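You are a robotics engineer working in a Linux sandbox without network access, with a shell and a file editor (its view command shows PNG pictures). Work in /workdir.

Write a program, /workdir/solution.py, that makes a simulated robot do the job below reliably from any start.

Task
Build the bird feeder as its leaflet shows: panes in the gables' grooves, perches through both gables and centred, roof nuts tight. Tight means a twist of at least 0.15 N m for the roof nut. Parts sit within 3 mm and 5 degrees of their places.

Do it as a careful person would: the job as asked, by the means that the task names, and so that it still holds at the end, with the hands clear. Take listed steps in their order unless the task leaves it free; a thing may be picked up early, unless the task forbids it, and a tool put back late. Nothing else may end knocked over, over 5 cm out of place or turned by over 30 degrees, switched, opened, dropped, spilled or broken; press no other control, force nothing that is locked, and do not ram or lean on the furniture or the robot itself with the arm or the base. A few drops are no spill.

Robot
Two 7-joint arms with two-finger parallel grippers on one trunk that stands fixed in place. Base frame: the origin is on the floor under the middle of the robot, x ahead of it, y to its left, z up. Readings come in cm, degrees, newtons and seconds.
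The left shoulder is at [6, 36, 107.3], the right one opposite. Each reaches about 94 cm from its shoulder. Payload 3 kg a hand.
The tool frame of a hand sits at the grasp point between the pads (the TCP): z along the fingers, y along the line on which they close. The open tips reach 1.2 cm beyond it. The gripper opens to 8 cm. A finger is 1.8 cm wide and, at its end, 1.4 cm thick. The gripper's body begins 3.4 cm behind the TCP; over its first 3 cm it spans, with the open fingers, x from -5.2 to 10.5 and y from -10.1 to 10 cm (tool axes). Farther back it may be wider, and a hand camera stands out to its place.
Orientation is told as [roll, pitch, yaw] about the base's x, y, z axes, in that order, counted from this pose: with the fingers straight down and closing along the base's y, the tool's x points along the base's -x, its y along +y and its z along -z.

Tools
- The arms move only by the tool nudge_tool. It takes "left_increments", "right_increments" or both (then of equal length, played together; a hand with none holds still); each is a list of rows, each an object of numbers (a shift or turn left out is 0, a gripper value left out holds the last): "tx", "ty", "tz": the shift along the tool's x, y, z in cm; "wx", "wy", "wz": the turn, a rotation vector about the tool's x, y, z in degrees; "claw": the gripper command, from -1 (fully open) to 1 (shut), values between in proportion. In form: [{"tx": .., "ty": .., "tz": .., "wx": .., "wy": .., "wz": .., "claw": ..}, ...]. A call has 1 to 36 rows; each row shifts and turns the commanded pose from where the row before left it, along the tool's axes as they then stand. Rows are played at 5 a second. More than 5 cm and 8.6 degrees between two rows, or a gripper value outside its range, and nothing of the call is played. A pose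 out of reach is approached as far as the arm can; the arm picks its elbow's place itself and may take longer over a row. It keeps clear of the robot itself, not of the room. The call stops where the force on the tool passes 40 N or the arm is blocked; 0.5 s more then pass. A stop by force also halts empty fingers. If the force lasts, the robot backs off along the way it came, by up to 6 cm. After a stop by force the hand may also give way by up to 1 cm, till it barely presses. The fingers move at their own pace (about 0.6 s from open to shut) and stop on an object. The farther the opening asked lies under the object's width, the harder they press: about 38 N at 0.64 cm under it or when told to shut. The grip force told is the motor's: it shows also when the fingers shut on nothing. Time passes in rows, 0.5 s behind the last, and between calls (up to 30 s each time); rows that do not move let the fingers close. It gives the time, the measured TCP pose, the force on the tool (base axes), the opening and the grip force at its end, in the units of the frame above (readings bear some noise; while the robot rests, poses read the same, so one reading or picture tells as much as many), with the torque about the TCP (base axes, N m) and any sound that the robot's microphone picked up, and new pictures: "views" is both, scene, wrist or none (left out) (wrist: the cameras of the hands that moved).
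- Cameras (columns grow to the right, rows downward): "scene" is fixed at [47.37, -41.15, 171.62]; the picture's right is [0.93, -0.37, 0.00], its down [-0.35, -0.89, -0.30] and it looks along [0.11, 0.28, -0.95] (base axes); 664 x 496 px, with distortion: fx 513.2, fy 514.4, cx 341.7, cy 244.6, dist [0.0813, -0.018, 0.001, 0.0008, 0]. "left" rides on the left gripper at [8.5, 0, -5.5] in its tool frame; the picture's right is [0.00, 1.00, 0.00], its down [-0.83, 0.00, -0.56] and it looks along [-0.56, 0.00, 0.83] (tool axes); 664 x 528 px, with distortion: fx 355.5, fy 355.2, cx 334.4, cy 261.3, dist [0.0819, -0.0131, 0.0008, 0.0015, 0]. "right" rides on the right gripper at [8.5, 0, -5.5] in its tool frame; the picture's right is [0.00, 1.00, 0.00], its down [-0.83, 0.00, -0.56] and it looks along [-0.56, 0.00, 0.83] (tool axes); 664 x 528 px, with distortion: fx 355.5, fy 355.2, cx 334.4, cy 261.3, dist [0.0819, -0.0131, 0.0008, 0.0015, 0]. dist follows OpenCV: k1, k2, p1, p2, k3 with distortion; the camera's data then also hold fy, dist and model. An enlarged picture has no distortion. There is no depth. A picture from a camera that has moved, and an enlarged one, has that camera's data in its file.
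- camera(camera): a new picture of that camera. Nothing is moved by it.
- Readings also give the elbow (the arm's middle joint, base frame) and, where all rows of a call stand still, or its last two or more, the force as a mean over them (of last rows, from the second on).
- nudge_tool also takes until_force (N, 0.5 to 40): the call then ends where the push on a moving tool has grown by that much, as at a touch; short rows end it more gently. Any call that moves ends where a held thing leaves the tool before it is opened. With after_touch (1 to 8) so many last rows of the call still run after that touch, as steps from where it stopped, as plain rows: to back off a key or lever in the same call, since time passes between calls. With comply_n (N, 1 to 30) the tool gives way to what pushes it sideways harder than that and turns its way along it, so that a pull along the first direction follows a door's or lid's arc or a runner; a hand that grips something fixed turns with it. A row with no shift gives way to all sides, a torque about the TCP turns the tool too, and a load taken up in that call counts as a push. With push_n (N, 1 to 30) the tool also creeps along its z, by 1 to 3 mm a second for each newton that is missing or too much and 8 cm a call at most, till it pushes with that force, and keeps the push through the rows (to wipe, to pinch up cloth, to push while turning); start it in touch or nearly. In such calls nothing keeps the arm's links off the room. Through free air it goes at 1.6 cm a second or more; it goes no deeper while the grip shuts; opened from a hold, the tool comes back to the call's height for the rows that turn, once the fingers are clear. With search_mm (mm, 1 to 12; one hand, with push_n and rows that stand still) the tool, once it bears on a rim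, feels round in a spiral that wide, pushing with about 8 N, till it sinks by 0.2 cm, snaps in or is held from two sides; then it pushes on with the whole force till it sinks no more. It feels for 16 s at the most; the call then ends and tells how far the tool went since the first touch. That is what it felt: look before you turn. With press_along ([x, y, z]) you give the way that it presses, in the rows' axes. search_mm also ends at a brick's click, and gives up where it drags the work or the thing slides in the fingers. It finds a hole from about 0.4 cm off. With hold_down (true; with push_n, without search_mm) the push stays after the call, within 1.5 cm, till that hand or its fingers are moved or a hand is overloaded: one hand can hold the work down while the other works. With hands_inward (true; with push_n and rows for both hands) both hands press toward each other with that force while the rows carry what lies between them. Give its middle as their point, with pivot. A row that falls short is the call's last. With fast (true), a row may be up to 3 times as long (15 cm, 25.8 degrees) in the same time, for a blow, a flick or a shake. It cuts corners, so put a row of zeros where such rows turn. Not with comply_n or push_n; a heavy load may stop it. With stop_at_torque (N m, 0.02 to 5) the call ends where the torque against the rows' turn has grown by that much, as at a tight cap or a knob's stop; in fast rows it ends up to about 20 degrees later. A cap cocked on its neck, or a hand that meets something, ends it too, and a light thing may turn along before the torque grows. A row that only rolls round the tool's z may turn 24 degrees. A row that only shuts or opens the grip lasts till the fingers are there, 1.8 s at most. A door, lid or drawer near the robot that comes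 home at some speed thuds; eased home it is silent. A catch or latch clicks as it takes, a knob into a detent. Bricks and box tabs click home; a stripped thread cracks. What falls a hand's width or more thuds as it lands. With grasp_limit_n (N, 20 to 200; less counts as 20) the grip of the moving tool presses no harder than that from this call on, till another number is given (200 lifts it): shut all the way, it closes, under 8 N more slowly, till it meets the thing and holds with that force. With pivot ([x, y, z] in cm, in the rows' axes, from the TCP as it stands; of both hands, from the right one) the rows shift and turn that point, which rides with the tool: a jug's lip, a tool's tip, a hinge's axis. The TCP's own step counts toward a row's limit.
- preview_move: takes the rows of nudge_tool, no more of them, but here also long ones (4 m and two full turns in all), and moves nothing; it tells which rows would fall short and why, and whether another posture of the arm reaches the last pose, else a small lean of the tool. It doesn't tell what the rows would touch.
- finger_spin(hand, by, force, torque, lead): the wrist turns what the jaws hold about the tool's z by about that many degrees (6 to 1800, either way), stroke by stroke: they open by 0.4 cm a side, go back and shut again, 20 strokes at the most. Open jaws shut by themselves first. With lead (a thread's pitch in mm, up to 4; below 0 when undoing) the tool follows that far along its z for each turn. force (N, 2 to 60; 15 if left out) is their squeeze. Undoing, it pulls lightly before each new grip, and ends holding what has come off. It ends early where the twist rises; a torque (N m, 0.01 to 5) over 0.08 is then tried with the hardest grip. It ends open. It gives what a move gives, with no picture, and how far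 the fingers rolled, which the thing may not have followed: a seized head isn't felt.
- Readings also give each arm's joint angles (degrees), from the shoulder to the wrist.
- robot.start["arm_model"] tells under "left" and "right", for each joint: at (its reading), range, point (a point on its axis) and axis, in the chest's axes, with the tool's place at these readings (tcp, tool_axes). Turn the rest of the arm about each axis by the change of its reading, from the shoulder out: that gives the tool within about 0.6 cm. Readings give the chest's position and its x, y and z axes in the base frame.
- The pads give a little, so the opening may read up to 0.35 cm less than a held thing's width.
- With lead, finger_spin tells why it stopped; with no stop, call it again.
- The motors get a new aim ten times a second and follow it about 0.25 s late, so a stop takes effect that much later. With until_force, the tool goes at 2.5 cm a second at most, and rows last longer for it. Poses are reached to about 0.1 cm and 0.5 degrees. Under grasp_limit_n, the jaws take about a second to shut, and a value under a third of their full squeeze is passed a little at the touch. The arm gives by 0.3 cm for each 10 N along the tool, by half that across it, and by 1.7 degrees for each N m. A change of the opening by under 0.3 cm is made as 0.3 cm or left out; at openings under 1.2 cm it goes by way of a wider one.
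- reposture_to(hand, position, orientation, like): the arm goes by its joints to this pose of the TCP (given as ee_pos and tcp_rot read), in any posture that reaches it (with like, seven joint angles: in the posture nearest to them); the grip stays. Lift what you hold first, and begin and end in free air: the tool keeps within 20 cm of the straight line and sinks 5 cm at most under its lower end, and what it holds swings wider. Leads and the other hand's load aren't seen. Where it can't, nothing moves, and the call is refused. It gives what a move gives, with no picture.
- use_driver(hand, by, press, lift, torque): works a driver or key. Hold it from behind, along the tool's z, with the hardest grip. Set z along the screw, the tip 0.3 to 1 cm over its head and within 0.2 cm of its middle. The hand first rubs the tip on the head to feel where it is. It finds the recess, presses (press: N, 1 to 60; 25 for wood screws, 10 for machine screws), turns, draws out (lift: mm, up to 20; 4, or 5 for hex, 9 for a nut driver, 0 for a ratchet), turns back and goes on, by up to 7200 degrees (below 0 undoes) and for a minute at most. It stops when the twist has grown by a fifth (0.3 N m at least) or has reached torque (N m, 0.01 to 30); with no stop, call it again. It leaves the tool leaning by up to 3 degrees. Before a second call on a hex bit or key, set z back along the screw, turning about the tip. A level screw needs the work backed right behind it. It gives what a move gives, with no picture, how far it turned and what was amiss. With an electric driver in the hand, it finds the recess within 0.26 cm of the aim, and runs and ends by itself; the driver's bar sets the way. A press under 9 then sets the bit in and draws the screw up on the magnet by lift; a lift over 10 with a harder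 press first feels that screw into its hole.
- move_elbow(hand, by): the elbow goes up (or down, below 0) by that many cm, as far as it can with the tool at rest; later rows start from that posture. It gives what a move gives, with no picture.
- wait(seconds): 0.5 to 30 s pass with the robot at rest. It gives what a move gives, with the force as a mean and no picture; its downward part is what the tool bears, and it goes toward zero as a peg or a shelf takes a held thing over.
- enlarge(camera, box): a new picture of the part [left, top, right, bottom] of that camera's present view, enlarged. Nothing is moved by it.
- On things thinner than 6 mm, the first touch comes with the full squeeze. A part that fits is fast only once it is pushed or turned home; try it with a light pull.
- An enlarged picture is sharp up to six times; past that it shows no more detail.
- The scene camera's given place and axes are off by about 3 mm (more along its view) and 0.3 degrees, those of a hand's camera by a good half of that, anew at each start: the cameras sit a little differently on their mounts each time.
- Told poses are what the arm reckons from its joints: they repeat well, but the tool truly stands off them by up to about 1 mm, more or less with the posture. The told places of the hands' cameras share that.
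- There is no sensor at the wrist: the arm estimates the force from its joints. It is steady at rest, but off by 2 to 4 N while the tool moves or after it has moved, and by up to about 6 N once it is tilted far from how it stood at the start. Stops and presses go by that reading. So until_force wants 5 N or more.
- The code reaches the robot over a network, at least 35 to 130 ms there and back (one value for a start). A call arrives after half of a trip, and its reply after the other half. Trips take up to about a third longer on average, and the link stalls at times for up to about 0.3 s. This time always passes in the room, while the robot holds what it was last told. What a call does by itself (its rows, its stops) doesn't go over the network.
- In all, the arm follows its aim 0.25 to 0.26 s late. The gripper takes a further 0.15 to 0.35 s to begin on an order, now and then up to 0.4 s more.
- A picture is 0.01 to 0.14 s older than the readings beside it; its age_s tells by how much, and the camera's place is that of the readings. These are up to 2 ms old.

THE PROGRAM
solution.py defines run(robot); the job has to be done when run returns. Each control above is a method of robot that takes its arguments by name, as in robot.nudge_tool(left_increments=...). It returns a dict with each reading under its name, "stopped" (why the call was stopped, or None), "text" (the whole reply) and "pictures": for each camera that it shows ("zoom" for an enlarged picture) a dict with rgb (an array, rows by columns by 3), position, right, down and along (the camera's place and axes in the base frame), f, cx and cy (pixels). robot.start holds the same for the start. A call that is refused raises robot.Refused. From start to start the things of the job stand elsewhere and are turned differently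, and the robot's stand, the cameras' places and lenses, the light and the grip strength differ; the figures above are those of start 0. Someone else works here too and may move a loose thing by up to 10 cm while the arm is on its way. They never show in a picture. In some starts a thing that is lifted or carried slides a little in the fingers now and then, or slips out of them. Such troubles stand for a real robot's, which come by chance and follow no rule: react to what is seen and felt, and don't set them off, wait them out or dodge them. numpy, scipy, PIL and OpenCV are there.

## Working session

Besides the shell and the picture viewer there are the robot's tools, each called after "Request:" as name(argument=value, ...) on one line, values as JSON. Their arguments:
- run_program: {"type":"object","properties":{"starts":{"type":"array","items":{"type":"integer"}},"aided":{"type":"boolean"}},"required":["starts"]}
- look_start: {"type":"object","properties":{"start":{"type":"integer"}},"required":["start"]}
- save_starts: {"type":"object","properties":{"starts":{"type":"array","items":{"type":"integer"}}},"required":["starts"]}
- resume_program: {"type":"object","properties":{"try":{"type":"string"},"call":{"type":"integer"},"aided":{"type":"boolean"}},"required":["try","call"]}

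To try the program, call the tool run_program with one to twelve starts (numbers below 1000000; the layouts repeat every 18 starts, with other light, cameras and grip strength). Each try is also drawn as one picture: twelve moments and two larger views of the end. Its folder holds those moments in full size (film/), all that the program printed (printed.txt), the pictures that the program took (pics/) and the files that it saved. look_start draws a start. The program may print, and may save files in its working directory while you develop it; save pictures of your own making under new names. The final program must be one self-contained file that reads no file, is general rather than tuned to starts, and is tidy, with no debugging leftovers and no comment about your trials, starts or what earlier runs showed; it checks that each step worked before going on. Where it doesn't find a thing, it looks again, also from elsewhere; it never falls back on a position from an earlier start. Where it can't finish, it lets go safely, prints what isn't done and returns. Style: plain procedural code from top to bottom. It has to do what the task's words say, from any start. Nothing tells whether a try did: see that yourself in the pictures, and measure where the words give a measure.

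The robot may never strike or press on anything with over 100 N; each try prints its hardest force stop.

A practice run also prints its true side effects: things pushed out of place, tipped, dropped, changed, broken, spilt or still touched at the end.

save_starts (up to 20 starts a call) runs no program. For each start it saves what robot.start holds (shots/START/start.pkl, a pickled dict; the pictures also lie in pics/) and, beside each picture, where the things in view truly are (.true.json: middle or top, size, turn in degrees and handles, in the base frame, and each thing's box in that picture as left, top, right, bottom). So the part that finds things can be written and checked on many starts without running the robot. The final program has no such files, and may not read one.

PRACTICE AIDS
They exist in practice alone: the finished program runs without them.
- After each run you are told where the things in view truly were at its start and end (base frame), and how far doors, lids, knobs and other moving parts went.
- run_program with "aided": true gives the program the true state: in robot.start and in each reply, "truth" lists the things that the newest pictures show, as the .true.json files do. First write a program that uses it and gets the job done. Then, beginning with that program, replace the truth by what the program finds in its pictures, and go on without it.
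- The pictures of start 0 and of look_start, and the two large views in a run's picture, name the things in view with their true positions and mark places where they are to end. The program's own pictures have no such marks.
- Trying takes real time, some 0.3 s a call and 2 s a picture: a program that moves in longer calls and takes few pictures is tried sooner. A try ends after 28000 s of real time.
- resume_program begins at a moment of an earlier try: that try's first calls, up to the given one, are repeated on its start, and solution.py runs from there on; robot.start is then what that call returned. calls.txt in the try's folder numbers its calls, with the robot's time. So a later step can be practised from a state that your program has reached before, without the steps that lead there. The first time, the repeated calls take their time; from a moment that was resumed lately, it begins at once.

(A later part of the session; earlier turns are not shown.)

View /workdir/pics/f.png

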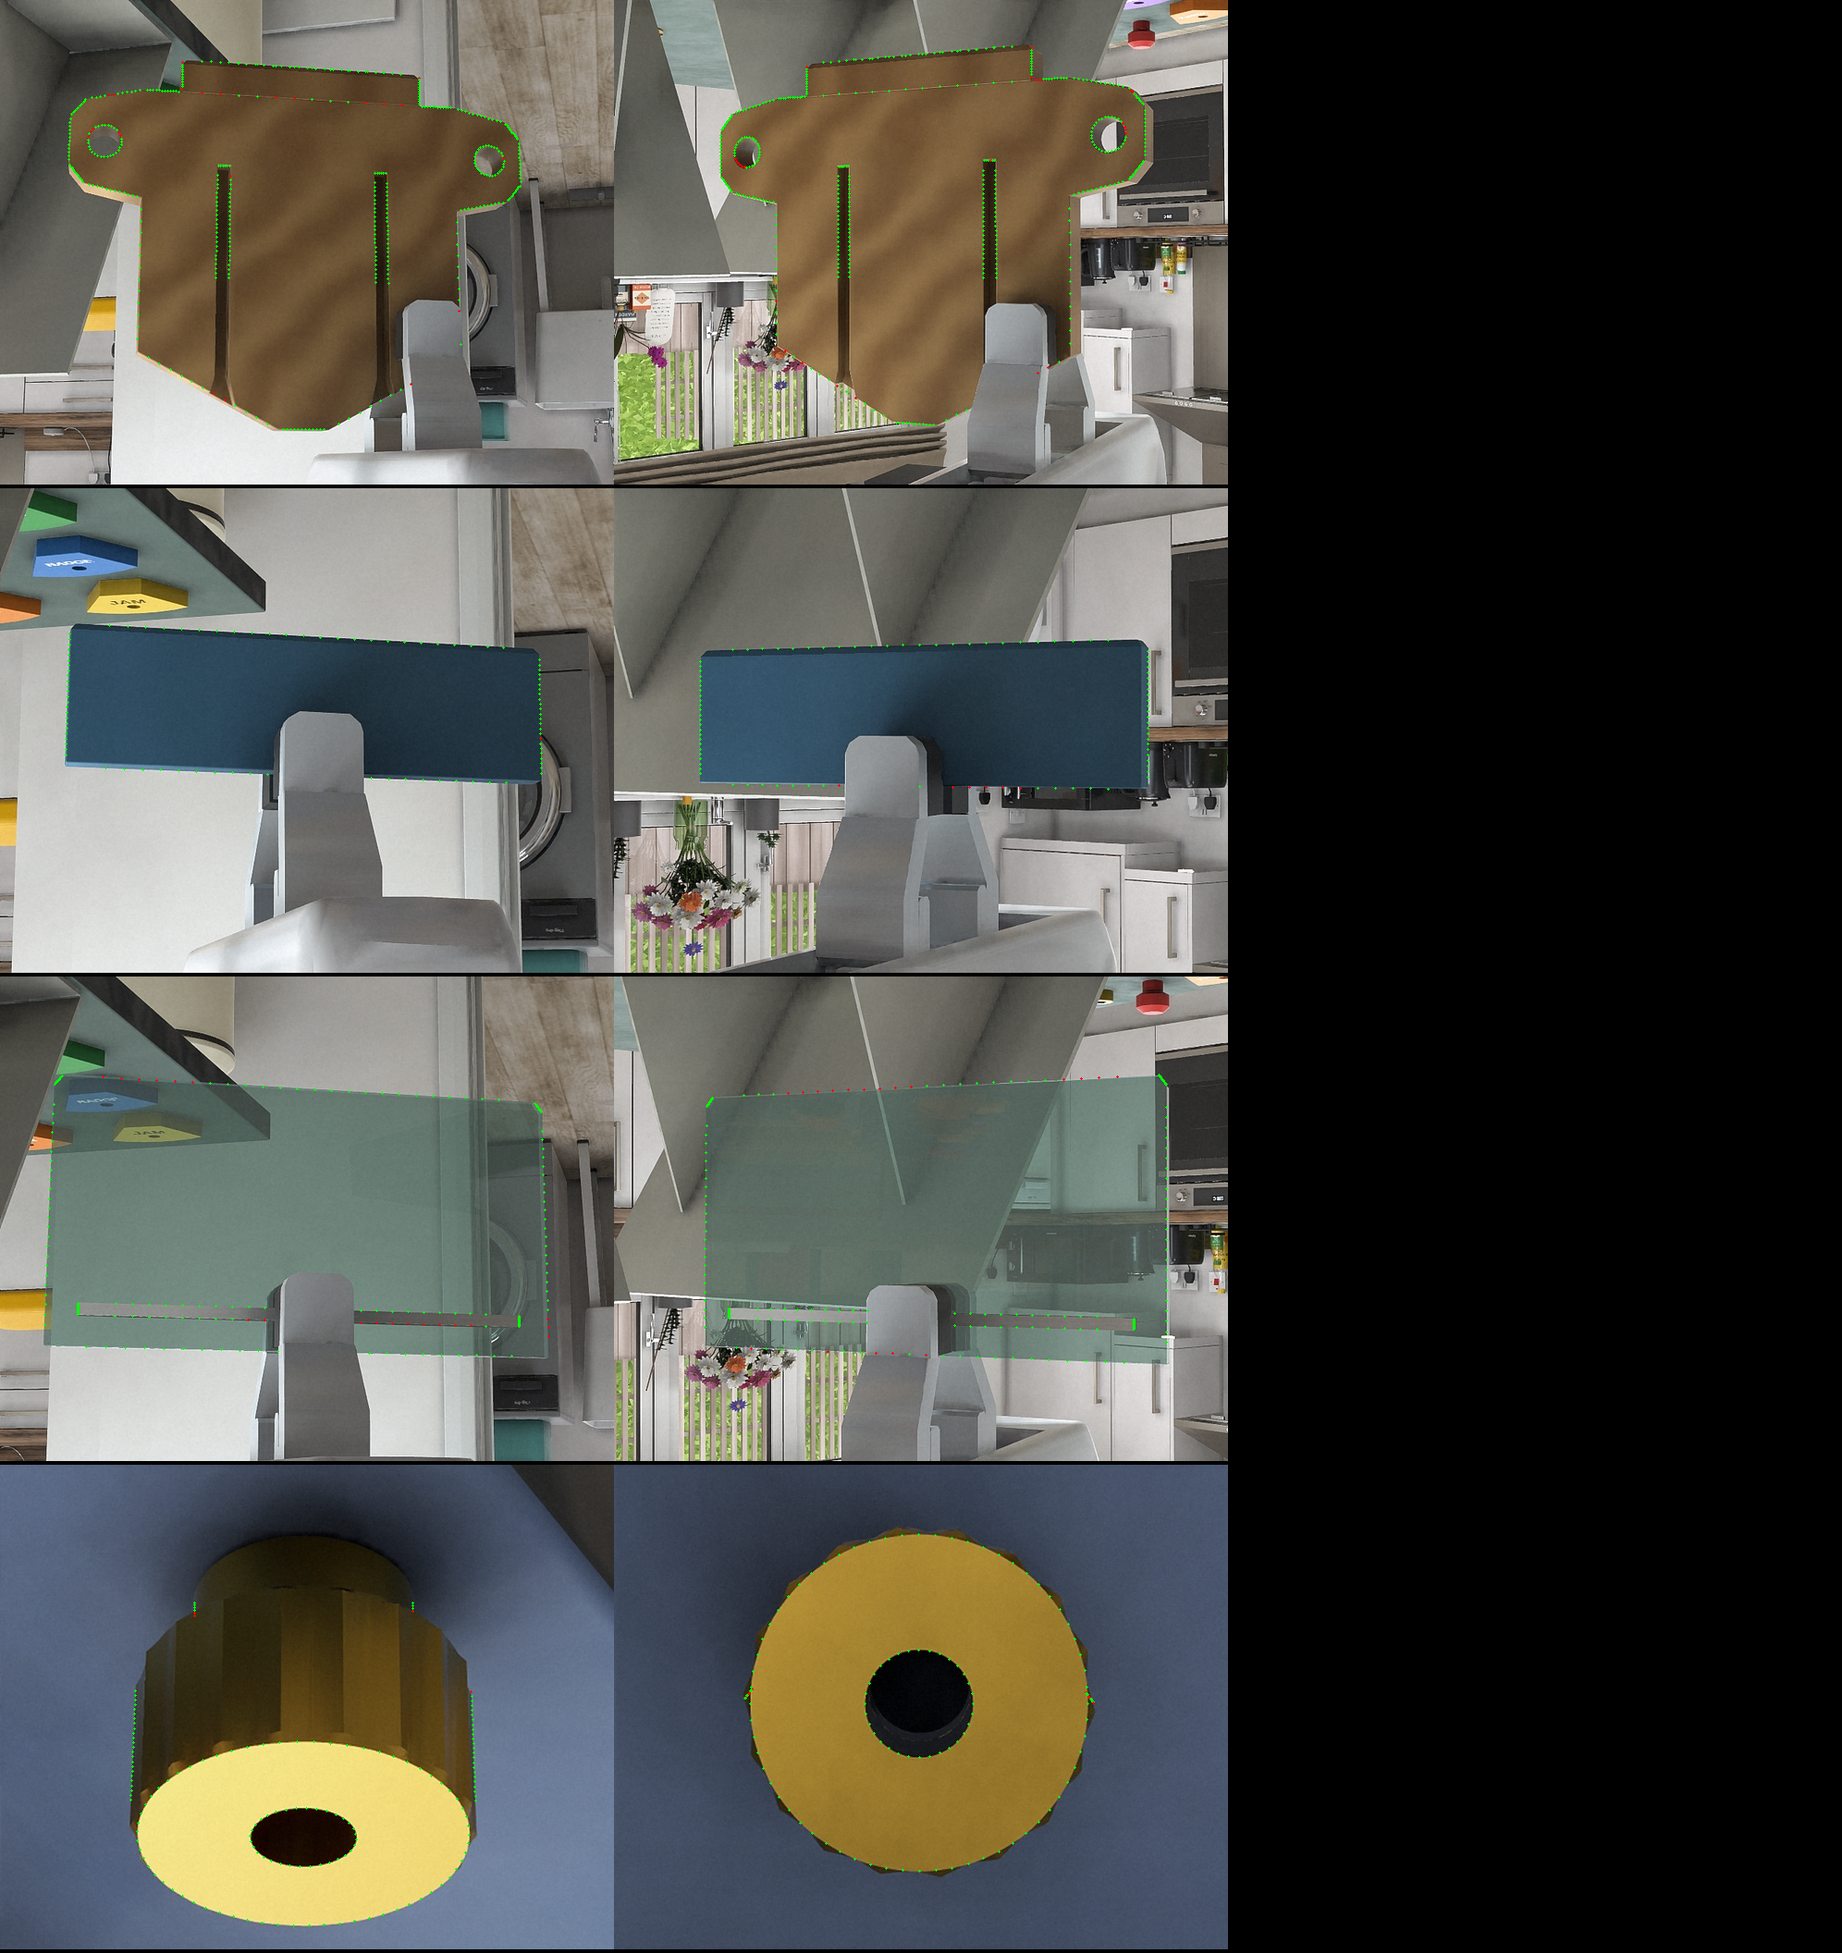

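```bash
cd /workdir; ls; ls src runs; cat src/dev.py; cat geo.py
```

```text
geo.py
geo2.py
meas.py
mont.py
pics
runs
shots
shots.py
solution.py
src
start0
runs:
002_start4
003_start1
004_start1
005_start1
006_start1
007_start1

src:
dev.py
e1.py
e2.py
e3.py
e4.py
import numpy as np, cv2, pickle, time
from scipy.spatial.transform import Rotation as Rot
np.set_printoptions(precision=3,suppress=True,linewidth=200)
R0=np.diag([-1.,1,-1])
S={}
def unit(v):
    v=np.asarray(v,float);return v/np.linalg.norm(v)
def rot(axis,deg): return Rot.from_rotvec(unit(axis)*np.radians(deg)).as_matrix()
def pose(h):
    r=S['r'];return np.array(r[h+'_ee_pos']),Rot.from_euler('xyz',r[h+'_tcp_rot'],degrees=True).as_matrix()@R0
def upd(r):
    S['r']={**S.get('r',{}),**r};return r
def rows_to(p0,Ra,p1,Rb,step=4.,ang=8.):
    rv=Rot.from_matrix(Ra.T@Rb).as_rotvec()
    n=max(1,int(np.ceil(max(np.linalg.norm(p1-p0)/step,np.degrees(np.linalg.norm(rv))/ang))))
    rows=[];R=Ra
    for i in range(n):
        d=R.T@(p1-p0)/n;w=np.degrees(rv)/n
        rows.append(dict(tx=d[0],ty=d[1],tz=d[2],wx=w[0],wy=w[1],wz=w[2]));R=R@Rot.from_rotvec(rv/n).as_matrix()
    return [{k:float(v) for k,v in r.items()} for r in rows]
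def move(h,p,R=None,step=4.,ang=8.,**kw):
    p0,Ra=pose(h)
    R=Ra if R is None else R
    rows=rows_to(p0,Ra,np.array(p,float),R,step,ang)
    for i in range(0,len(rows),36):
        r=upd(S['robot'].nudge_tool(**{h+'_increments':rows[i:i+36]},**kw))
        if r['stopped']: print('STOP',r['stopped']);break
    p1,R1=pose(h)
    print('move',h,np.array(p),'err',p1-p,np.degrees(Rot.from_matrix(R1@R.T).as_rotvec()),'F',r[h+'_force'],'q',r[h+'_joint angles'],'t',r['t'])
    return r
def claw(h,gap,**kw):
    r=upd(S['robot'].nudge_tool(**{h+'_increments':[{'claw':1-gap/4}]},**kw));print('gap',r[h+'_finger_gap'],r[h+'_grasp_force']);return r
def Rt(yaw=0,pitch=0,roll=0):
    return rot([0,0,1],yaw)@rot([0,1,0],pitch)@rot([1,0,0],roll)@R0
CAMP=np.array([8.5,0,-5.5]);CAMA=unit([-.562,0,.827])
def look(h,target,dist,R,**kw):
    return move(h,np.array(target)-R@(CAMP+CAMA*dist),R,**kw)
def shot(h,name,boxes=()):
    out=[S['robot'].camera(camera=h)['pictures'][h]]
    for b in boxes: out.append(S['robot'].enlarge(camera=h,box=list(b))['pictures']['zoom'])
    S.setdefault('shots',{})[name]=dict(pics=out,read={k:v for k,v in S['r'].items() if k!='pictures'})
def save(): pickle.dump(S['shots'],open('shots.pkl','wb'))
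def init(robot): S.clear();S['robot']=robot;upd(robot.start)
def proj(pic,P):
    d=np.asarray(P,float)-pic['position']
    z=d@pic['along'];return np.stack([pic['cx']+pic['f']*(d@pic['right'])/z,pic['cy']+pic.get('fy',pic['f'])*(d@pic['down'])/z],-1)
def view(h,name,target,dist,R,half,extra=()):
    look(h,target,dist,R)
    w=half/dist*355;c=S['robot'].start['pictures'][h]
    bs=[(int(max(0,c['cx']-w)),int(max(0,c['cy']-w*.795)),int(min(664,c['cx']+w)),int(min(528,c['cy']+w*.795)))]
    out=[S['robot'].enlarge(camera=h,box=list(bs[0]))['pictures']['zoom']]
    for P,hf in extra:
        p,Rr=pose(h);pic=dict(c,position=p+Rr@CAMP,right=Rr[:,1],along=Rr@CAMA,down=np.cross(Rr@CAMA,Rr[:,1]))
        u=proj(pic,P);w=hf/np.linalg.norm(P-pic['position'])*355
        out.append(S['robot'].enlarge(camera=h,box=[int(max(0,u[0]-w)),int(max(0,u[1]-w*.795)),int(min(664,u[0]+w)),int(min(528,u[1]+w*.795))])['pictures']['zoom'])
    S.setdefault('shots',{})[name]=dict(pics=out,read={k:v for k,v in S['r'].items() if k!='pictures'})
# dev: parametric geometry fit
import numpy as np, cv2, pickle
from scipy.spatial import ConvexHull
from scipy.spatial.transform import Rotation as Rot
from scipy.optimize import least_squares
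np.set_printoptions(precision=3,suppress=True,linewidth=200)
def frame(p=(0,0,0),rv=(0,0,0)):
    T=np.eye(4);T[:3,:3]=Rot.from_rotvec(np.radians(rv)).as_matrix();T[:3,3]=p;return T
def ap(T,P): return P@T[:3,:3].T+T[:3,3]
def seg(a,b,r=0.,n=24):
    a=np.array(a,float);b=np.array(b,float);t=np.linspace(.08,.92,n)[:,None]
    return np.c_[a+(b-a)*t,np.tile((b-a)/np.linalg.norm(b-a),(n,1)),np.full(n,r)]
def loop(pts,n=24): return np.vstack([seg(pts[i],pts[(i+1)%len(pts)],n=n) for i in range(len(pts))])
def rect(x0,x1,y0,y1,z,n=24): return loop([(x0,y0,z),(x1,y0,z),(x1,y1,z),(x0,y1,z)],n)
def ring(c,ax,r,n=32):
    a=np.linspace(0,2*np.pi,n,endpoint=False)[:,None];u=np.eye(3)[(ax+1)%3];v=np.eye(3)[(ax+2)%3]
    return np.c_[np.array(c)+r*(np.cos(a)*u+np.sin(a)*v),-np.sin(a)*u+np.cos(a)*v,np.zeros(n)]
def rod(a,b,r,n=24): return np.vstack([seg(a,b,r,n),seg(a,b,-r,n)])
def prism(prof,x0,x1,n=24):
    A=[(x0,y,z) for y,z in prof];B=[(x1,y,z) for y,z in prof]
    return np.vstack([loop(A,n//2),loop(B,n//2)]+[seg(a,b,n=n) for a,b in zip(A,B)]),np.array(A+B)
def boxv(x0,x1,y0,y1,z0,z1): return np.array([(x,y,z) for x in (x0,x1) for y in (y0,y1) for z in (z0,z1)])
def camT(p):
    T=np.eye(4);T[:3,:3]=Rot.from_matrix(np.array([p['right'],p['down'],p['along']]).T).as_matrix();T[:3,3]=p['position'];return T
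def project(E,T,C,p):
    M=np.linalg.inv(C)@T;X=ap(M,E[:,:3]);t=E[:,3:6]@M[:3,:3].T
    s=np.cross(t,X);s/=np.linalg.norm(s,axis=1,keepdims=True);X=X+s*E[:,6:7]
    f=lambda X:X[:,:2]/X[:,2:]*p['f']+[p['cx'],p['cy']]
    u=f(X);d=f(X+t*.01)-u;d/=np.linalg.norm(d,axis=1,keepdims=True)+1e-12
    return u,d,ap(C,X)
def hidden(X,c,solids,m):
    out=np.zeros(len(X),bool)
    for V in solids:
        eq=ConvexHull(V).equations;a=X@eq[:,:3].T+eq[:,3]-m;b=(c-X)@eq[:,:3].T
        t=-a/np.where(abs(b)<1e-9,1e-9,b)
        out|=np.where(b<0,t,0).max(1).clip(0)<np.where(b>=0,t,1).min(1).clip(None,1)
    return out
def search(img,u,d,L):
    n=np.c_[-d[:,1],d[:,0]];s=np.arange(-L-1,L+1.01,.5)
    prof=0
    for k in (-2,0,2):
        q=(u[:,None]+n[:,None]*s[None,:,None]+d[:,None]*k).astype(np.float32)
        prof=prof+cv2.remap(img,q[...,0],q[...,1],cv2.INTER_CUBIC,borderMode=cv2.BORDER_REPLICATE)/3
    g=np.linalg.norm(prof[:,2:]-prof[:,:-2],axis=2);s=s[1:-1]
    pk=(g[:,1:-1]>=g[:,:-2])&(g[:,1:-1]>g[:,2:]);sc=np.where(pk,np.sqrt(g[:,1:-1])*np.exp(-(s[1:-1]/L)**2*1.5),0)
    j=sc.argmax(1)+1;i=np.arange(len(u));a,b,c=g[i,j-1],g[i,j],g[i,j+1]
    off=s[j]+.25*(a-c)/np.minimum(a-2*b+c,-1e-6)
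    return u+n*off[:,None],n,np.where(sc.max(1)>0,b,0)
def fit(build,par,pose0,pics,free='xyzw',Ls=(12,7,4,3,3),out=None,occl=(),mount=None,persig=(.06,.06)):
    names=list(par);x=np.r_[[par[k] for k in names],np.zeros(6),np.zeros(6*len(pics))];n0=len(names);x0=x.copy()
    sig=np.r_[np.full(n0,.3),[.5,.5,.5 if 'z' in free else 1e-4,*([2,2] if 't' in free else [1e-4]*2),2],np.tile([persig[0]]*3+[persig[1]]*3,len(pics))]
    imgs=[cv2.GaussianBlur(p['rgb'].astype(np.float32),(0,0),.9) for p in pics]
    M=np.eye(4) if mount is None else mount
    def st(x):
        E,sol=build(**dict(zip(names,x[:n0])));T=pose0@frame(x[n0:n0+3],x[n0+3:n0+6])
        return E,sol,T,[camT(p)@M@frame(x[n0+6+6*i:n0+9+6*i],x[n0+9+6*i:n0+12+6*i]) for i,p in enumerate(pics)]
    for L in Ls:
        E,sol,T,Cs=st(x);obs=[]
        for p,C,img in zip(pics,Cs,imgs):
            u,d,X=project(E,T,C,p);h,w=img.shape[:2]
            ok=(u[:,0]>5)&(u[:,0]<w-5)&(u[:,1]>5)&(u[:,1]<h-5)&~hidden(X,C[:3,3],[ap(T,V) for V in sol],-.01)&~hidden(X,C[:3,3],occl,.1)
            idx=np.nonzero(ok)[0];q,n,g=search(img,u[idx],d[idx],L);k=g>3
            obs.append((idx[k],q[k],n[k],np.minimum(1,g[k]/10)))
        def res(x):
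            E,sol,T,Cs=st(x)
            r=np.concatenate([((project(E[i],T,C,p)[0]-q)*n).sum(1)*w for (i,q,n,w),p,C in zip(obs,pics,Cs)])
            c=L/5;return np.r_[np.sign(r)*c*np.sqrt(np.log1p((r/c)**2)),(x-x0)/sig]
        x=least_squares(res,x,x_scale=np.minimum(sig,.1),max_nfev=8).x
    E,sol,T,Cs=st(x);print({k:round(float(v),3) for k,v in zip(names,x)},'pose',T[:3,3],np.degrees(Rot.from_matrix(T[:3,:3]).as_rotvec()),'rms',np.sqrt(np.mean(res(x)**2)))
    print(x[n0+6:].reshape(-1,6))
    if out:
        ims=[]
        for (i,q,n,w),p,C in zip(obs,pics,Cs):
            im=np.zeros((528,664,3),np.uint8);im[:p['rgb'].shape[0],:p['rgb'].shape[1]]=p['rgb'][...,::-1];u=project(E[i],T,C,p)[0];r=abs(((u-q)*n).sum(1))
            for a,b in zip(u,r): cv2.circle(im,(int(round(a[0])),int(round(a[1]))),1,(0,255,0) if b<1 else (0,0,255),-1)
            ims.append(im)
        while len(ims)%3: ims.append(ims[0]*0)
        cv2.imwrite(out,np.vstack([np.hstack(ims[i:i+3]) for i in range(0,len(ims),3)]))
    return T
def floor(W,H,g0,g1,gy,f0,f1,fx,rx,rr,top,tr,dg,df,L=8.5):
    E,V=prism([(-W,0),(W,0),(W,H),(-W,H)],-L,L);E=[E];S=[V]
    for s in (-1,1):
        E+=[rect(s*g0,s*g1,-gy,gy,H),rect(-fx,fx,s*f0,s*f1,H),rod((s*rx,0,H),(s*rx,0,15),rr),ring((s*rx,0,top),2,tr)]
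    return np.vstack(E),S
def ramp(W,H,w,h,hx,hr,L=6):
    E,V=prism([(-W,0),(W,0),(W,h),(w,H),(-w,H),(-W,h)],-L,L)
    return np.vstack([E,ring((hx,0,H),2,hr),ring((-hx,0,H),2,hr)]),[V]
def bar(W,H,hx,hr,lx,lr,L=5.5):
    E,V=prism([(-W,0),(W,0),(W,H),(-W,H)],-L,L)
    return np.vstack([E,ring((hx,0,H),2,hr),ring((-hx,0,H),2,hr),rod((lx,0,1),(lx,0,2.5),lr),rod((-lx,0,1),(-lx,0,2.5),lr)]),[V]
def roof(w,H,zj,zb,ye,ze,yb,hx,hr,L=9.5):
    E,V=prism([(-w,zb),(w,zb),(w,H),(-w,H)],-L,L);E=[E];S=[V]
    for s in (-1,1):
        e,V=prism([(s*w,zj),(s*ye,ze),(s*yb,0),(s*w,zb)],-L,L);E+=[e,ring((s*hx,0,H),2,hr)];S+=[V]
    return np.vstack(E),S
def perch(r,L=9.5,rt=.3,tl=.5):
    return np.vstack([rod((-L+tl,0,0),(L-tl,0,0),r,60),ring((L,0,0),0,rt),ring((-L,0,0),0,rt)]),[]
def nut(H,r,hr,rk,rb,hb): return np.vstack([ring((0,0,H),2,r,64),ring((0,0,H),2,hr),rod((0,0,hb+.1),(0,0,H-.2),rk),rod((0,0,0),(0,0,hb),rb)]),[]
if __name__=='__main__':
    D=pickle.load(open('runs/004_start1/shots.pkl','rb'))
    def P(*ns): return [D[n.split('.')[0]]['pics'][int(n.split('.')[1])] for n in ns]
    fit(floor,dict(W=5.7,H=2,g0=6.15,g1=7.45,gy=4.05,f0=4.25,f1=4.95,fx=5.55,rx=4.4,rr=.3,top=16.55,tr=.2,dg=1,df=1),frame((68.75,-11.8,74),(0,0,-4.6)),P('f1.0','f2.0','f3.0','f4.0','f1.1','f3.1'),out='pics/a.png')
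    fit(ramp,dict(W=1.7,H=2,w=.6,h=1,hx=4.4,hr=.38),frame((64.05,-35.1,74),(0,0,-90)),P('r1.0','r2.0','r3.0'),out='pics/b.png')
    fit(bar,dict(W=.8,H=.8,hx=4.4,hr=.4,lx=1.1,lr=.3),frame((53.85,-11.25,74),(0,0,-109)),P('b1.0','b2.0','b3.0'),out='pics/c.png')
    fit(roof,dict(w=.9,H=5.28,zj=3.9,zb=3.28,ye=7.35,ze=.55,yb=7.1,hx=4.4,hr=.38),frame((75.5,-36.75,74),(0,0,-87.2)),P('o1.0','o2.0','o3.0'),out='pics/d.png')
```

```bash
cd /workdir; cat src/e4.py; cat geo2.py; cat mont.py shots.py meas.py; python -c "
import pickle
s=pickle.load(open('shots/0/start.pkl','rb'))
print(s.keys()); print(s['arm_model']); print(s['text'])
print(s['pictures']['left'].keys())
"
```

```text
def run(robot):
    init(robot)
    a=np.radians(-13);n=np.array([np.cos(a),np.sin(a),0]);u=np.array([-np.sin(a),np.cos(a),0]);Z=np.array([0,0,1.])
    move('right',[50,-35,108],Rt())
    def grab(name,p,gap,lift,c,half):
        R=Rt(-103);claw('left',gap);move('left',[p[0],p[1],100],R);move('left',p+Z*3,R);shot('left',name+'pre',[(0,0,664,528)]);move('left',p,R,step=1)
        claw('left',0);print(S['r']['left_force'],S['r']['left_wrist_torque'])
        move('left',p+Z*3,R,step=.7);move('left',p+Z*lift,R,step=2)
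        robot.wait(seconds=.5);shot('left',name+'own',[(0,0,664,528)])
        up=p+Z*lift;off=c-p
        Q=np.array([62,5,up[2]]);move('left',Q,R,step=2)
        R2=Rt(-13-13);move('left',Q,R2);c2=Q+R2@R.T@off
        view('right',name+'1',c2,36,Rt(75,-45),half)
        view('right',name+'2',c2,36,Rt(40,-55),half)
        move('right',[50,-35,108],Rt())
        move('left',up,R,step=2);move('left',p+Z*2.6,R,step=2);move('left',p,R,step=.3,until_force=8);claw('left',gap);move('left',[p[0],p[1],100],R)
    g=np.array([72,7.4,74.6]);grab('g',g+u*3.9+Z*9.2,3.2,18,g+Z*6,10)
    g=np.array([62.2,9.7,74.6]);grab('w',g+Z*6.4,2.2,18,g+Z*3.5,8)
    g=np.array([53.65,11.65,74.6]);grab('s',g+Z*2.8,2.2,22,g+Z*1.6,7)
    move('left',[45,35,112],Rt())
    h='right';p=np.array([63.93,-35.1,75.35]);R=Rt(90);claw(h,4.8);move(h,p+Z*15,R);move(h,p+Z*2,R);move(h,p,R,step=.7);claw(h,0);move(h,p+Z*20,R,step=2)
    R=Rt(-4.6);q=np.array([68.62,-11.93,95]);move(h,q,R,step=2);move(h,q-Z*2.6,R,step=1);robot.wait(seconds=.5);shot(h,'ramp',[(0,0,664,528)])
    r=move(h,[q[0],q[1],86.5],R,step=.4,until_force=8);print(r['text'][-300:])
    r=claw(h,4.6);print(r['text']);move(h,q+Z*5,R)
    view(h,'after',[68.6,-11.9,78],33,Rt(40,0),11)
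    claw(h,3);R=Rt(85.4);q=np.array([68.62-4.386,-11.93+.353,88.3]);move(h,q+Z*8,R);move(h,q,R,step=1);claw(h,0);r=move(h,q+Z*3,R,step=.5);print(r['text'])
    move(h,q+Z*3+[3,-3,0],Rt(45),ang=4);move(h,q+[3,-3,0],Rt(45),step=.3);claw(h,3);move(h,q+[3,-3,10])
    view(h,'after2',[68.6,-11.9,78],38,Rt(20,0),16)
    save()
from geo import *
D=pickle.load(open('runs/004_start1/shots.pkl','rb'));D2=pickle.load(open('runs/007_start1/shots.pkl','rb'))
def P(*ns,D=D): return [D[n.split('.')[0]]['pics'][int(n.split('.')[1])] for n in ns]
def gable(c,ty,tz,e1,e2y,e2z,e3z,e4z,e5y,e5z,sy,e6z,sz,py,hy,hz,hr,gy,gw,gz,H=11.9,ey=7.5):
    half=[(ty,tz),(e1,tz),(e2y,e2z),(ey,e3z),(ey,e4z),(e5y,e5z),(sy,e6z),(sy,sz),(py,H)]
    prof=half+[(-y,z) for y,z in half[::-1]]
    E=[loop([(-.6,y,z) for y,z in prof],12),loop([(-.6,-ty,c),(-.6,ty,c),(-.6,ty,tz),(-.6,-ty,tz)],12),seg((-.6+c,-ty+c,0),(-.6+c,ty-c,0))]
    for s in (-1,1): E+=[ring((-.6,s*hy,hz),0,hr),seg((-.6,s*gy-gw,gz),(-.6,s*gy-gw,7.5)),seg((-.6,s*gy+gw,gz),(-.6,s*gy+gw,7.5)),seg((-.6,s*gy-gw,gz),(-.6,s*gy+gw,gz),n=6)]
    return np.vstack(E),[]
r=D2['g1']['read'];R=Rot.from_euler('xyz',r['left_tcp_rot'],degrees=True).as_matrix()@np.diag([-1,1,-1.]);Tt=np.eye(4);Tt[:3,:3]=R;Tt[:3,3]=r['left_ee_pos']
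G=frame((0,3.9,9.2),(0,0,-90))@frame(rv=(0,180,0))
def inhand(z,y=0): return Tt0(z)@np.linalg.inv(frame((0,y,z),(0,0,-90))@frame(rv=(0,180,0)))
def Tl(n):
    r=D2[n]['read'];T=np.eye(4);T[:3,:3]=Rot.from_euler('xyz',r['left_tcp_rot'],degrees=True).as_matrix()@np.diag([-1,1,-1.]);T[:3,3]=r['left_ee_pos'];return T
def held(n,y,z): return Tl(n)@np.linalg.inv(frame((0,y,z),(0,0,-90))@frame(rv=(0,180,0)))
# the camera sees the grooved side
T=fit(gable,dict(c=.12,ty=4,tz=1,e1=5.15,e2y=6.9,e2z=1.35,e3z=2,e4z=3.8,e5y=6.9,e5z=4.45,sy=5.15,e6z=4.75,sz=9.6,py=.8,hy=6.4,hz=2.9,hr=.54,gy=2.6,gw=.2,gz=3.53),held('g1',3.9,9.2),P('g1.0','g2.0',D=D2),free='xyzt',Ls=(16,12,7,4,3),out='pics/a.png',persig=(.1,.1))
print(np.linalg.inv(held('g1',3.9,9.2))@T)
def fence(c,H,L=5.5,t=.3):
    return np.vstack([loop([(-t,-L,c),(-t,L,c),(-t,L,H),(-t,-L,H)]),seg((-t+c,-L+c,0),(-t+c,L-c,0))]),[]
T=fit(fence,dict(c=.12,H=3.2),held('s1',0,3.35),P('s1.0','s2.0',D=D2),free='xyzt',Ls=(20,12,7,4,3),out='pics/b.png',persig=(.1,.1));print(np.linalg.inv(held('s1',0,3.35))@T)
def pane(cy,cz,H,sl,s0,s1,L=6.6,t=.15):
    return np.vstack([loop([(-t,-L+cy,0),(-t,L-cy,0),(-t,L,cz),(-t,L,H),(-t,-L,H),(-t,-L,cz)]),loop([(-t-.01,-sl,s0),(-t-.01,sl,s0),(-t-.01,sl,s1),(-t-.01,-sl,s1)])]),[]
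T=fit(pane,dict(cy=.25,cz=.35,H=7,sl=5.8,s0=5.9,s1=6.2),held('w1',0,6.4),P('w1.0','w2.0',D=D2),free='xyzt',Ls=(12,7,4,3),out='pics/c.png',persig=(.1,.1));print(np.linalg.inv(held('w1',0,6.4))@T)
fit(perch,dict(r=.45,rt=.3,tl=.5),frame((54.5,-39.15,75.62),(0,0,-92)),P('p1.0','p2.0','p2.1'),out='pics/d.png')
fit(nut,dict(H=1.9,r=1.05,hr=.335,rk=1.1,rb=.75,hb=.6),frame((49.98,-39.22,74)),P('n1.0','n2.0'),Ls=(30,20,12,7,4),free='xy',out='pics/e.png',persig=(.03,.03))
import sys
from PIL import Image
def mont(files,out,cols=3,scale=1.0):
    ims=[Image.open(f).convert('RGB') for f in files]
    w=max(i.width for i in ims);h=max(i.height for i in ims)
    rows=(len(ims)+cols-1)//cols
    W=Image.new('RGB',(w*cols,h*rows))
    for k,i in enumerate(ims): W.paste(i,((k%cols)*w,(k//cols)*h))
    if scale!=1: W=W.resize((int(W.width*scale),int(W.height*scale)),Image.LANCZOS)
    W.save(out)
if __name__=='__main__':
    mont(sys.argv[3:],sys.argv[1],int(sys.argv[2]))
import pickle,sys,numpy as np
from PIL import Image,ImageDraw
def sheet(pk,names,out,cols=3):
    D=pickle.load(open(pk,'rb'));ims=[]
    for n in (names or D):
        for i,p in enumerate(D[n]['pics']):
            im=Image.fromarray(p['rgb']);ImageDraw.Draw(im).text((5,5),f'{n}.{i}',fill=(255,255,0));ims.append(im)
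    rows=(len(ims)+cols-1)//cols
    W=Image.new('RGB',(664*cols,528*rows))
    for k,i in enumerate(ims): W.paste(i,((k%cols)*664,(k//cols)*528))
    W.save(out)
if __name__=='__main__': sheet(sys.argv[1],sys.argv[3:],sys.argv[2])
import pickle,numpy as np
np.set_printoptions(precision=2,suppress=True,linewidth=200)
D=pickle.load(open('runs/004_start1/shots.pkl','rb'))
def P(n): a,b=n.split('.');return D[a]['pics'][int(b)]
def ray(n,u,v):
    p=P(n);u%=664;v%=528
    d=p['along']+p['right']*(u-p['cx'])/p['f']+p['down']*(v-p['cy'])/p['f'];return p['position'],d/np.linalg.norm(d)
def tri(*obs):
    A=np.zeros((3,3));b=np.zeros(3)
    for o in obs:
        c,d=ray(*o);M=np.eye(3)-np.outer(d,d);A+=M;b+=M@c
    return np.linalg.solve(A,b)
def pl(n,u,v,z=None,p0=None,nn=None):
    c,d=ray(n,u,v)
    if z is not None: p0=np.array([0,0,z]);nn=np.array([0,0,1.])
    return c+d*((p0-c)@nn)/(d@nn)
def loc(p,c,yaw):
    a=np.radians(yaw);d=p-np.array([c[0],c[1],74]);return np.array([np.cos(a)*d[0]+np.sin(a)*d[1],-np.sin(a)*d[0]+np.cos(a)*d[1],d[2]])
if __name__=='__main__':
    F=lambda p:loc(p,(68.6,-11.9),-5)
    print('floor corner',F(tri(('f1.0',165,441),('f2.0',141,1027),('f3.0',688,712),('f4.0',704,1229))))
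    for u,v in [(704,1229),(1201,1091),(1284,1421),(800,1552),(748,1267),(785,1258),(851,1490),(816,1498),(795,1227),(1119,1137),(1124,1156),(801,1246),(872,1491),(878,1510),(1195,1423),(1144,1158),(1183,1148),(1242,1384)]: print(F(pl('f4.0',u,v,75.8)))
    print('tips',F(tri(('f1.0',351,512),('f2.0',344,632),('f4.0',1224,1327))),F(tri(('f1.2',1653,447),('f3.2',310,1495),('f4.0',770,1452))))
    print('thread',F(tri(('f1.1',979,262),('f3.1',1637,783))))
    B=lambda p:loc(p,(53.7,-11.2),-109)
    print('bar',B(tri(('b1.0',118,209),('b2.0',806,196),('b3.0',1529,145))),B(tri(('b1.0',510,320),('b2.0',1194,329),('b3.0',1749,355))),B(tri(('b1.0',270,250),('b3.0',1624,234))))
    Rr=lambda p:loc(p,(63.9,-35.1),-90)
    print('ramp',Rr(tri(('r2.0',1441,1330),('r3.0',111,301),('r1.0',911,1158))),Rr(tri(('r2.0',1376,1247),('r3.0',28,209))),Rr(tri(('r2.0',1364,1301),('r3.0',29,282))))
    O=lambda p:loc(p,(75.4,-36.7),-87)
    print('roof',O(tri(('o1.0',864,289),('o2.0',1528,319),('o3.0',317,846))),O(tri(('o1.0',710,270),('o2.0',1375,310),('o3.0',289,742))),O(tri(('o1.0',725,261),('o2.0',1383,282),('o3.0',291,695))),O(tri(('o1.0',735,71),('o2.0',1341,67),('o3.0',512,567))))
    p0=np.array([75.4,-36.7,74])+9.5*np.array([np.cos(np.radians(-87)),np.sin(np.radians(-87)),0]);nn=p0-np.array([75.4,-36.7,74])
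    for u,v in [(512,567),(503,557),(290,686),(230,700),(229,720),(226,753),(289,742),(52,680),(62,667)]: print(O(pl('o3.0',u,v,None,p0,nn)))
    G=lambda p:loc(p,(72,7.4),-13)
    nn=np.array([np.cos(np.radians(-13)),np.sin(np.radians(-13)),0]);p0=np.array([72,7.4,74])-.6*nn
    print('gable',G(tri(('g1.0',965,984),('g2.0',1629,869))),G(tri(('g1.0',790,899),('g2.0',1451,823))))
    for n,u,v in [('g1.0',965,984),('g1.0',1032,984),('g1.0',790,899),('g1.0',1207,900),('g1.0',808,744),('g1.0',1188,745),('g1.0',745,735),('g1.0',731,715),('g1.0',900,711),('g1.0',913,711),('g1.0',1086,712),('g1.0',1099,712),('g1.0',878,943),('g1.0',905,955),('g1.0',887,918),('g1.0',903,925),('g2.0',1452,723),('g2.0',1434,723),('g2.0',1470,723),('g2.0',1881,724),('g2.0',1411,735),('g2.0',1426,743),('g2.0',1417,712),('g2.0',1435,707),('g3.0',1114,1082),('g3.0',1134,1104),('g3.0',1091,1160)]: print(n,G(pl(n,u,v,None,p0,nn)))
    W=lambda p:loc(p,(62.2,9.7),-13);p0=np.array([62.2,9.7,74])-.15*nn
    for u,v in [(1399,381),(1928,383),(1435,343),(1435,354),(1892,346),(1446,172),(1435,183)]: print('pane',W(pl('w3.0',u,v,None,p0,nn)))
    print('nut',tri(('n1.0',1656,1457),('n2.0',330,786)),[pl('n2.0',u,786,75.9) for u in (148,272,388,512,520)])
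dict_keys(['stopped', 'text', 't', 'left_ee_pos', 'left_tcp_rot', 'left_force', 'left_wrist_torque', 'left_finger_gap', 'left_grasp_force', 'left_joint angles', 'left_elbow', 'right_ee_pos', 'right_tcp_rot', 'right_force', 'right_wrist_torque', 'right_finger_gap', 'right_grasp_force', 'right_joint angles', 'right_elbow', 'chest position', 'chest axes', 'pictures', 'arm_model'])
{'left': {'at': [17.86, 23.78, 3.96, 90.58, -1.75, 65.67, 22.23], 'range': [[-164.0, 164.0], [-99.0, 99.0], [-164.0, 164.0], [6.0, 174.0], [-164.0, 164.0], [-33.0, 179.0], [-209.0, 119.0]], 'point': [[6.0, 36.0, 0.0], [6.0, 36.0, 0.0], [18.13, 32.09, 28.92], [25.12, 29.24, 25.6], [60.76, 14.97, 17.31], [60.76, 14.97, 17.31], [68.92, 11.64, 6.62]], 'axis': [[0.0, 0.0, -1.0], [0.3066, 0.9518, 0.0], [-0.3838, 0.1236, -0.9151], [0.366, 0.9302, -0.0278], [-0.8438, 0.3443, 0.4115], [0.3778, 0.9259, 0.0], [-0.0005, 0.0002, 1.0]], 'slides': [False, False, False, False, False, False, False], 'tcp': [68.92, 11.64, -3.38], 'tool_axes': [[-1.0, -0.0005, -0.0005], [-0.0005, 1.0, -0.0002], [0.0005, -0.0002, -1.0]]}, 'right': {'at': [2.62, -32.97, 4.54, 150.79, 2.82, 62.18, 5.1], 'range': [[-164.0, 164.0], [-99.0, 99.0], [-164.0, 164.0], [6.0, 174.0], [-164.0, 164.0], [-33.0, 179.0], [-209.0, 119.0]], 'point': [[6.0, -36.0, 0.0], [6.0, -36.0, 0.0], [-11.18, -36.79, 26.51], [-4.31, -35.82, 30.99], [33.3, -32.04, 20.32], [33.3, -32.04, 20.32], [42.05, -31.25, 9.61]], 'axis': [[0.0, 0.0, 1.0], [-0.0457, 0.999, 0.0], [-0.5436, -0.0249, 0.839], [-0.1119, 0.9928, -0.0431], [0.8804, 0.079, -0.4675], [-0.0891, 0.996, 0.0005], [-0.001, 0.0004, -1.0]], 'slides': [False, False, False, False, False, False, False], 'tcp': [42.04, -31.25, -0.39], 'tool_axes': [[-1.0, -0.0002, 0.001], [-0.0002, 1.0, 0.0004], [-0.001, 0.0004, -1.0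]]}}
t: 0.0
left_ee_pos: [68.91, 11.64, 103.92]
left_tcp_rot: [0.0, 0.0, 0.0]
left_force: [0.0, 0.0, 0.0]
left_wrist_torque: [0.0, 0.0, 0.0]
left_finger_gap: 8.0
left_grasp_force: 0.1
left_joint angles: [17.9, 23.8, 4.0, 90.6, -1.7, 65.7, 22.2]
left_elbow: [25.1, 29.2, 132.91]
right_ee_pos: [42.06, -31.24, 106.93]
right_tcp_rot: [0.0, 0.1, 0.0]
right_force: [0.0, 0.0, 0.0]
right_wrist_torque: [0.0, 0.0, 0.0]
right_finger_gap: 8.0
right_grasp_force: 0.0
right_joint angles: [2.6, -33.0, 4.5, 150.8, 2.8, 62.2, 5.1]
right_elbow: [-4.3, -35.8, 138.29]
chest position: [-0.01, -0.02, 107.29]
chest axes: [[1.0, 0.0, 0.0], [0.0, 1.0, 0.0], [0.0, 0.0, 1.0]]
dict_keys(['position', 'right', 'down', 'along', 'f', 'cx', 'cy', 'fy', 'dist', 'model', 'age_s', 'rgb'])
```

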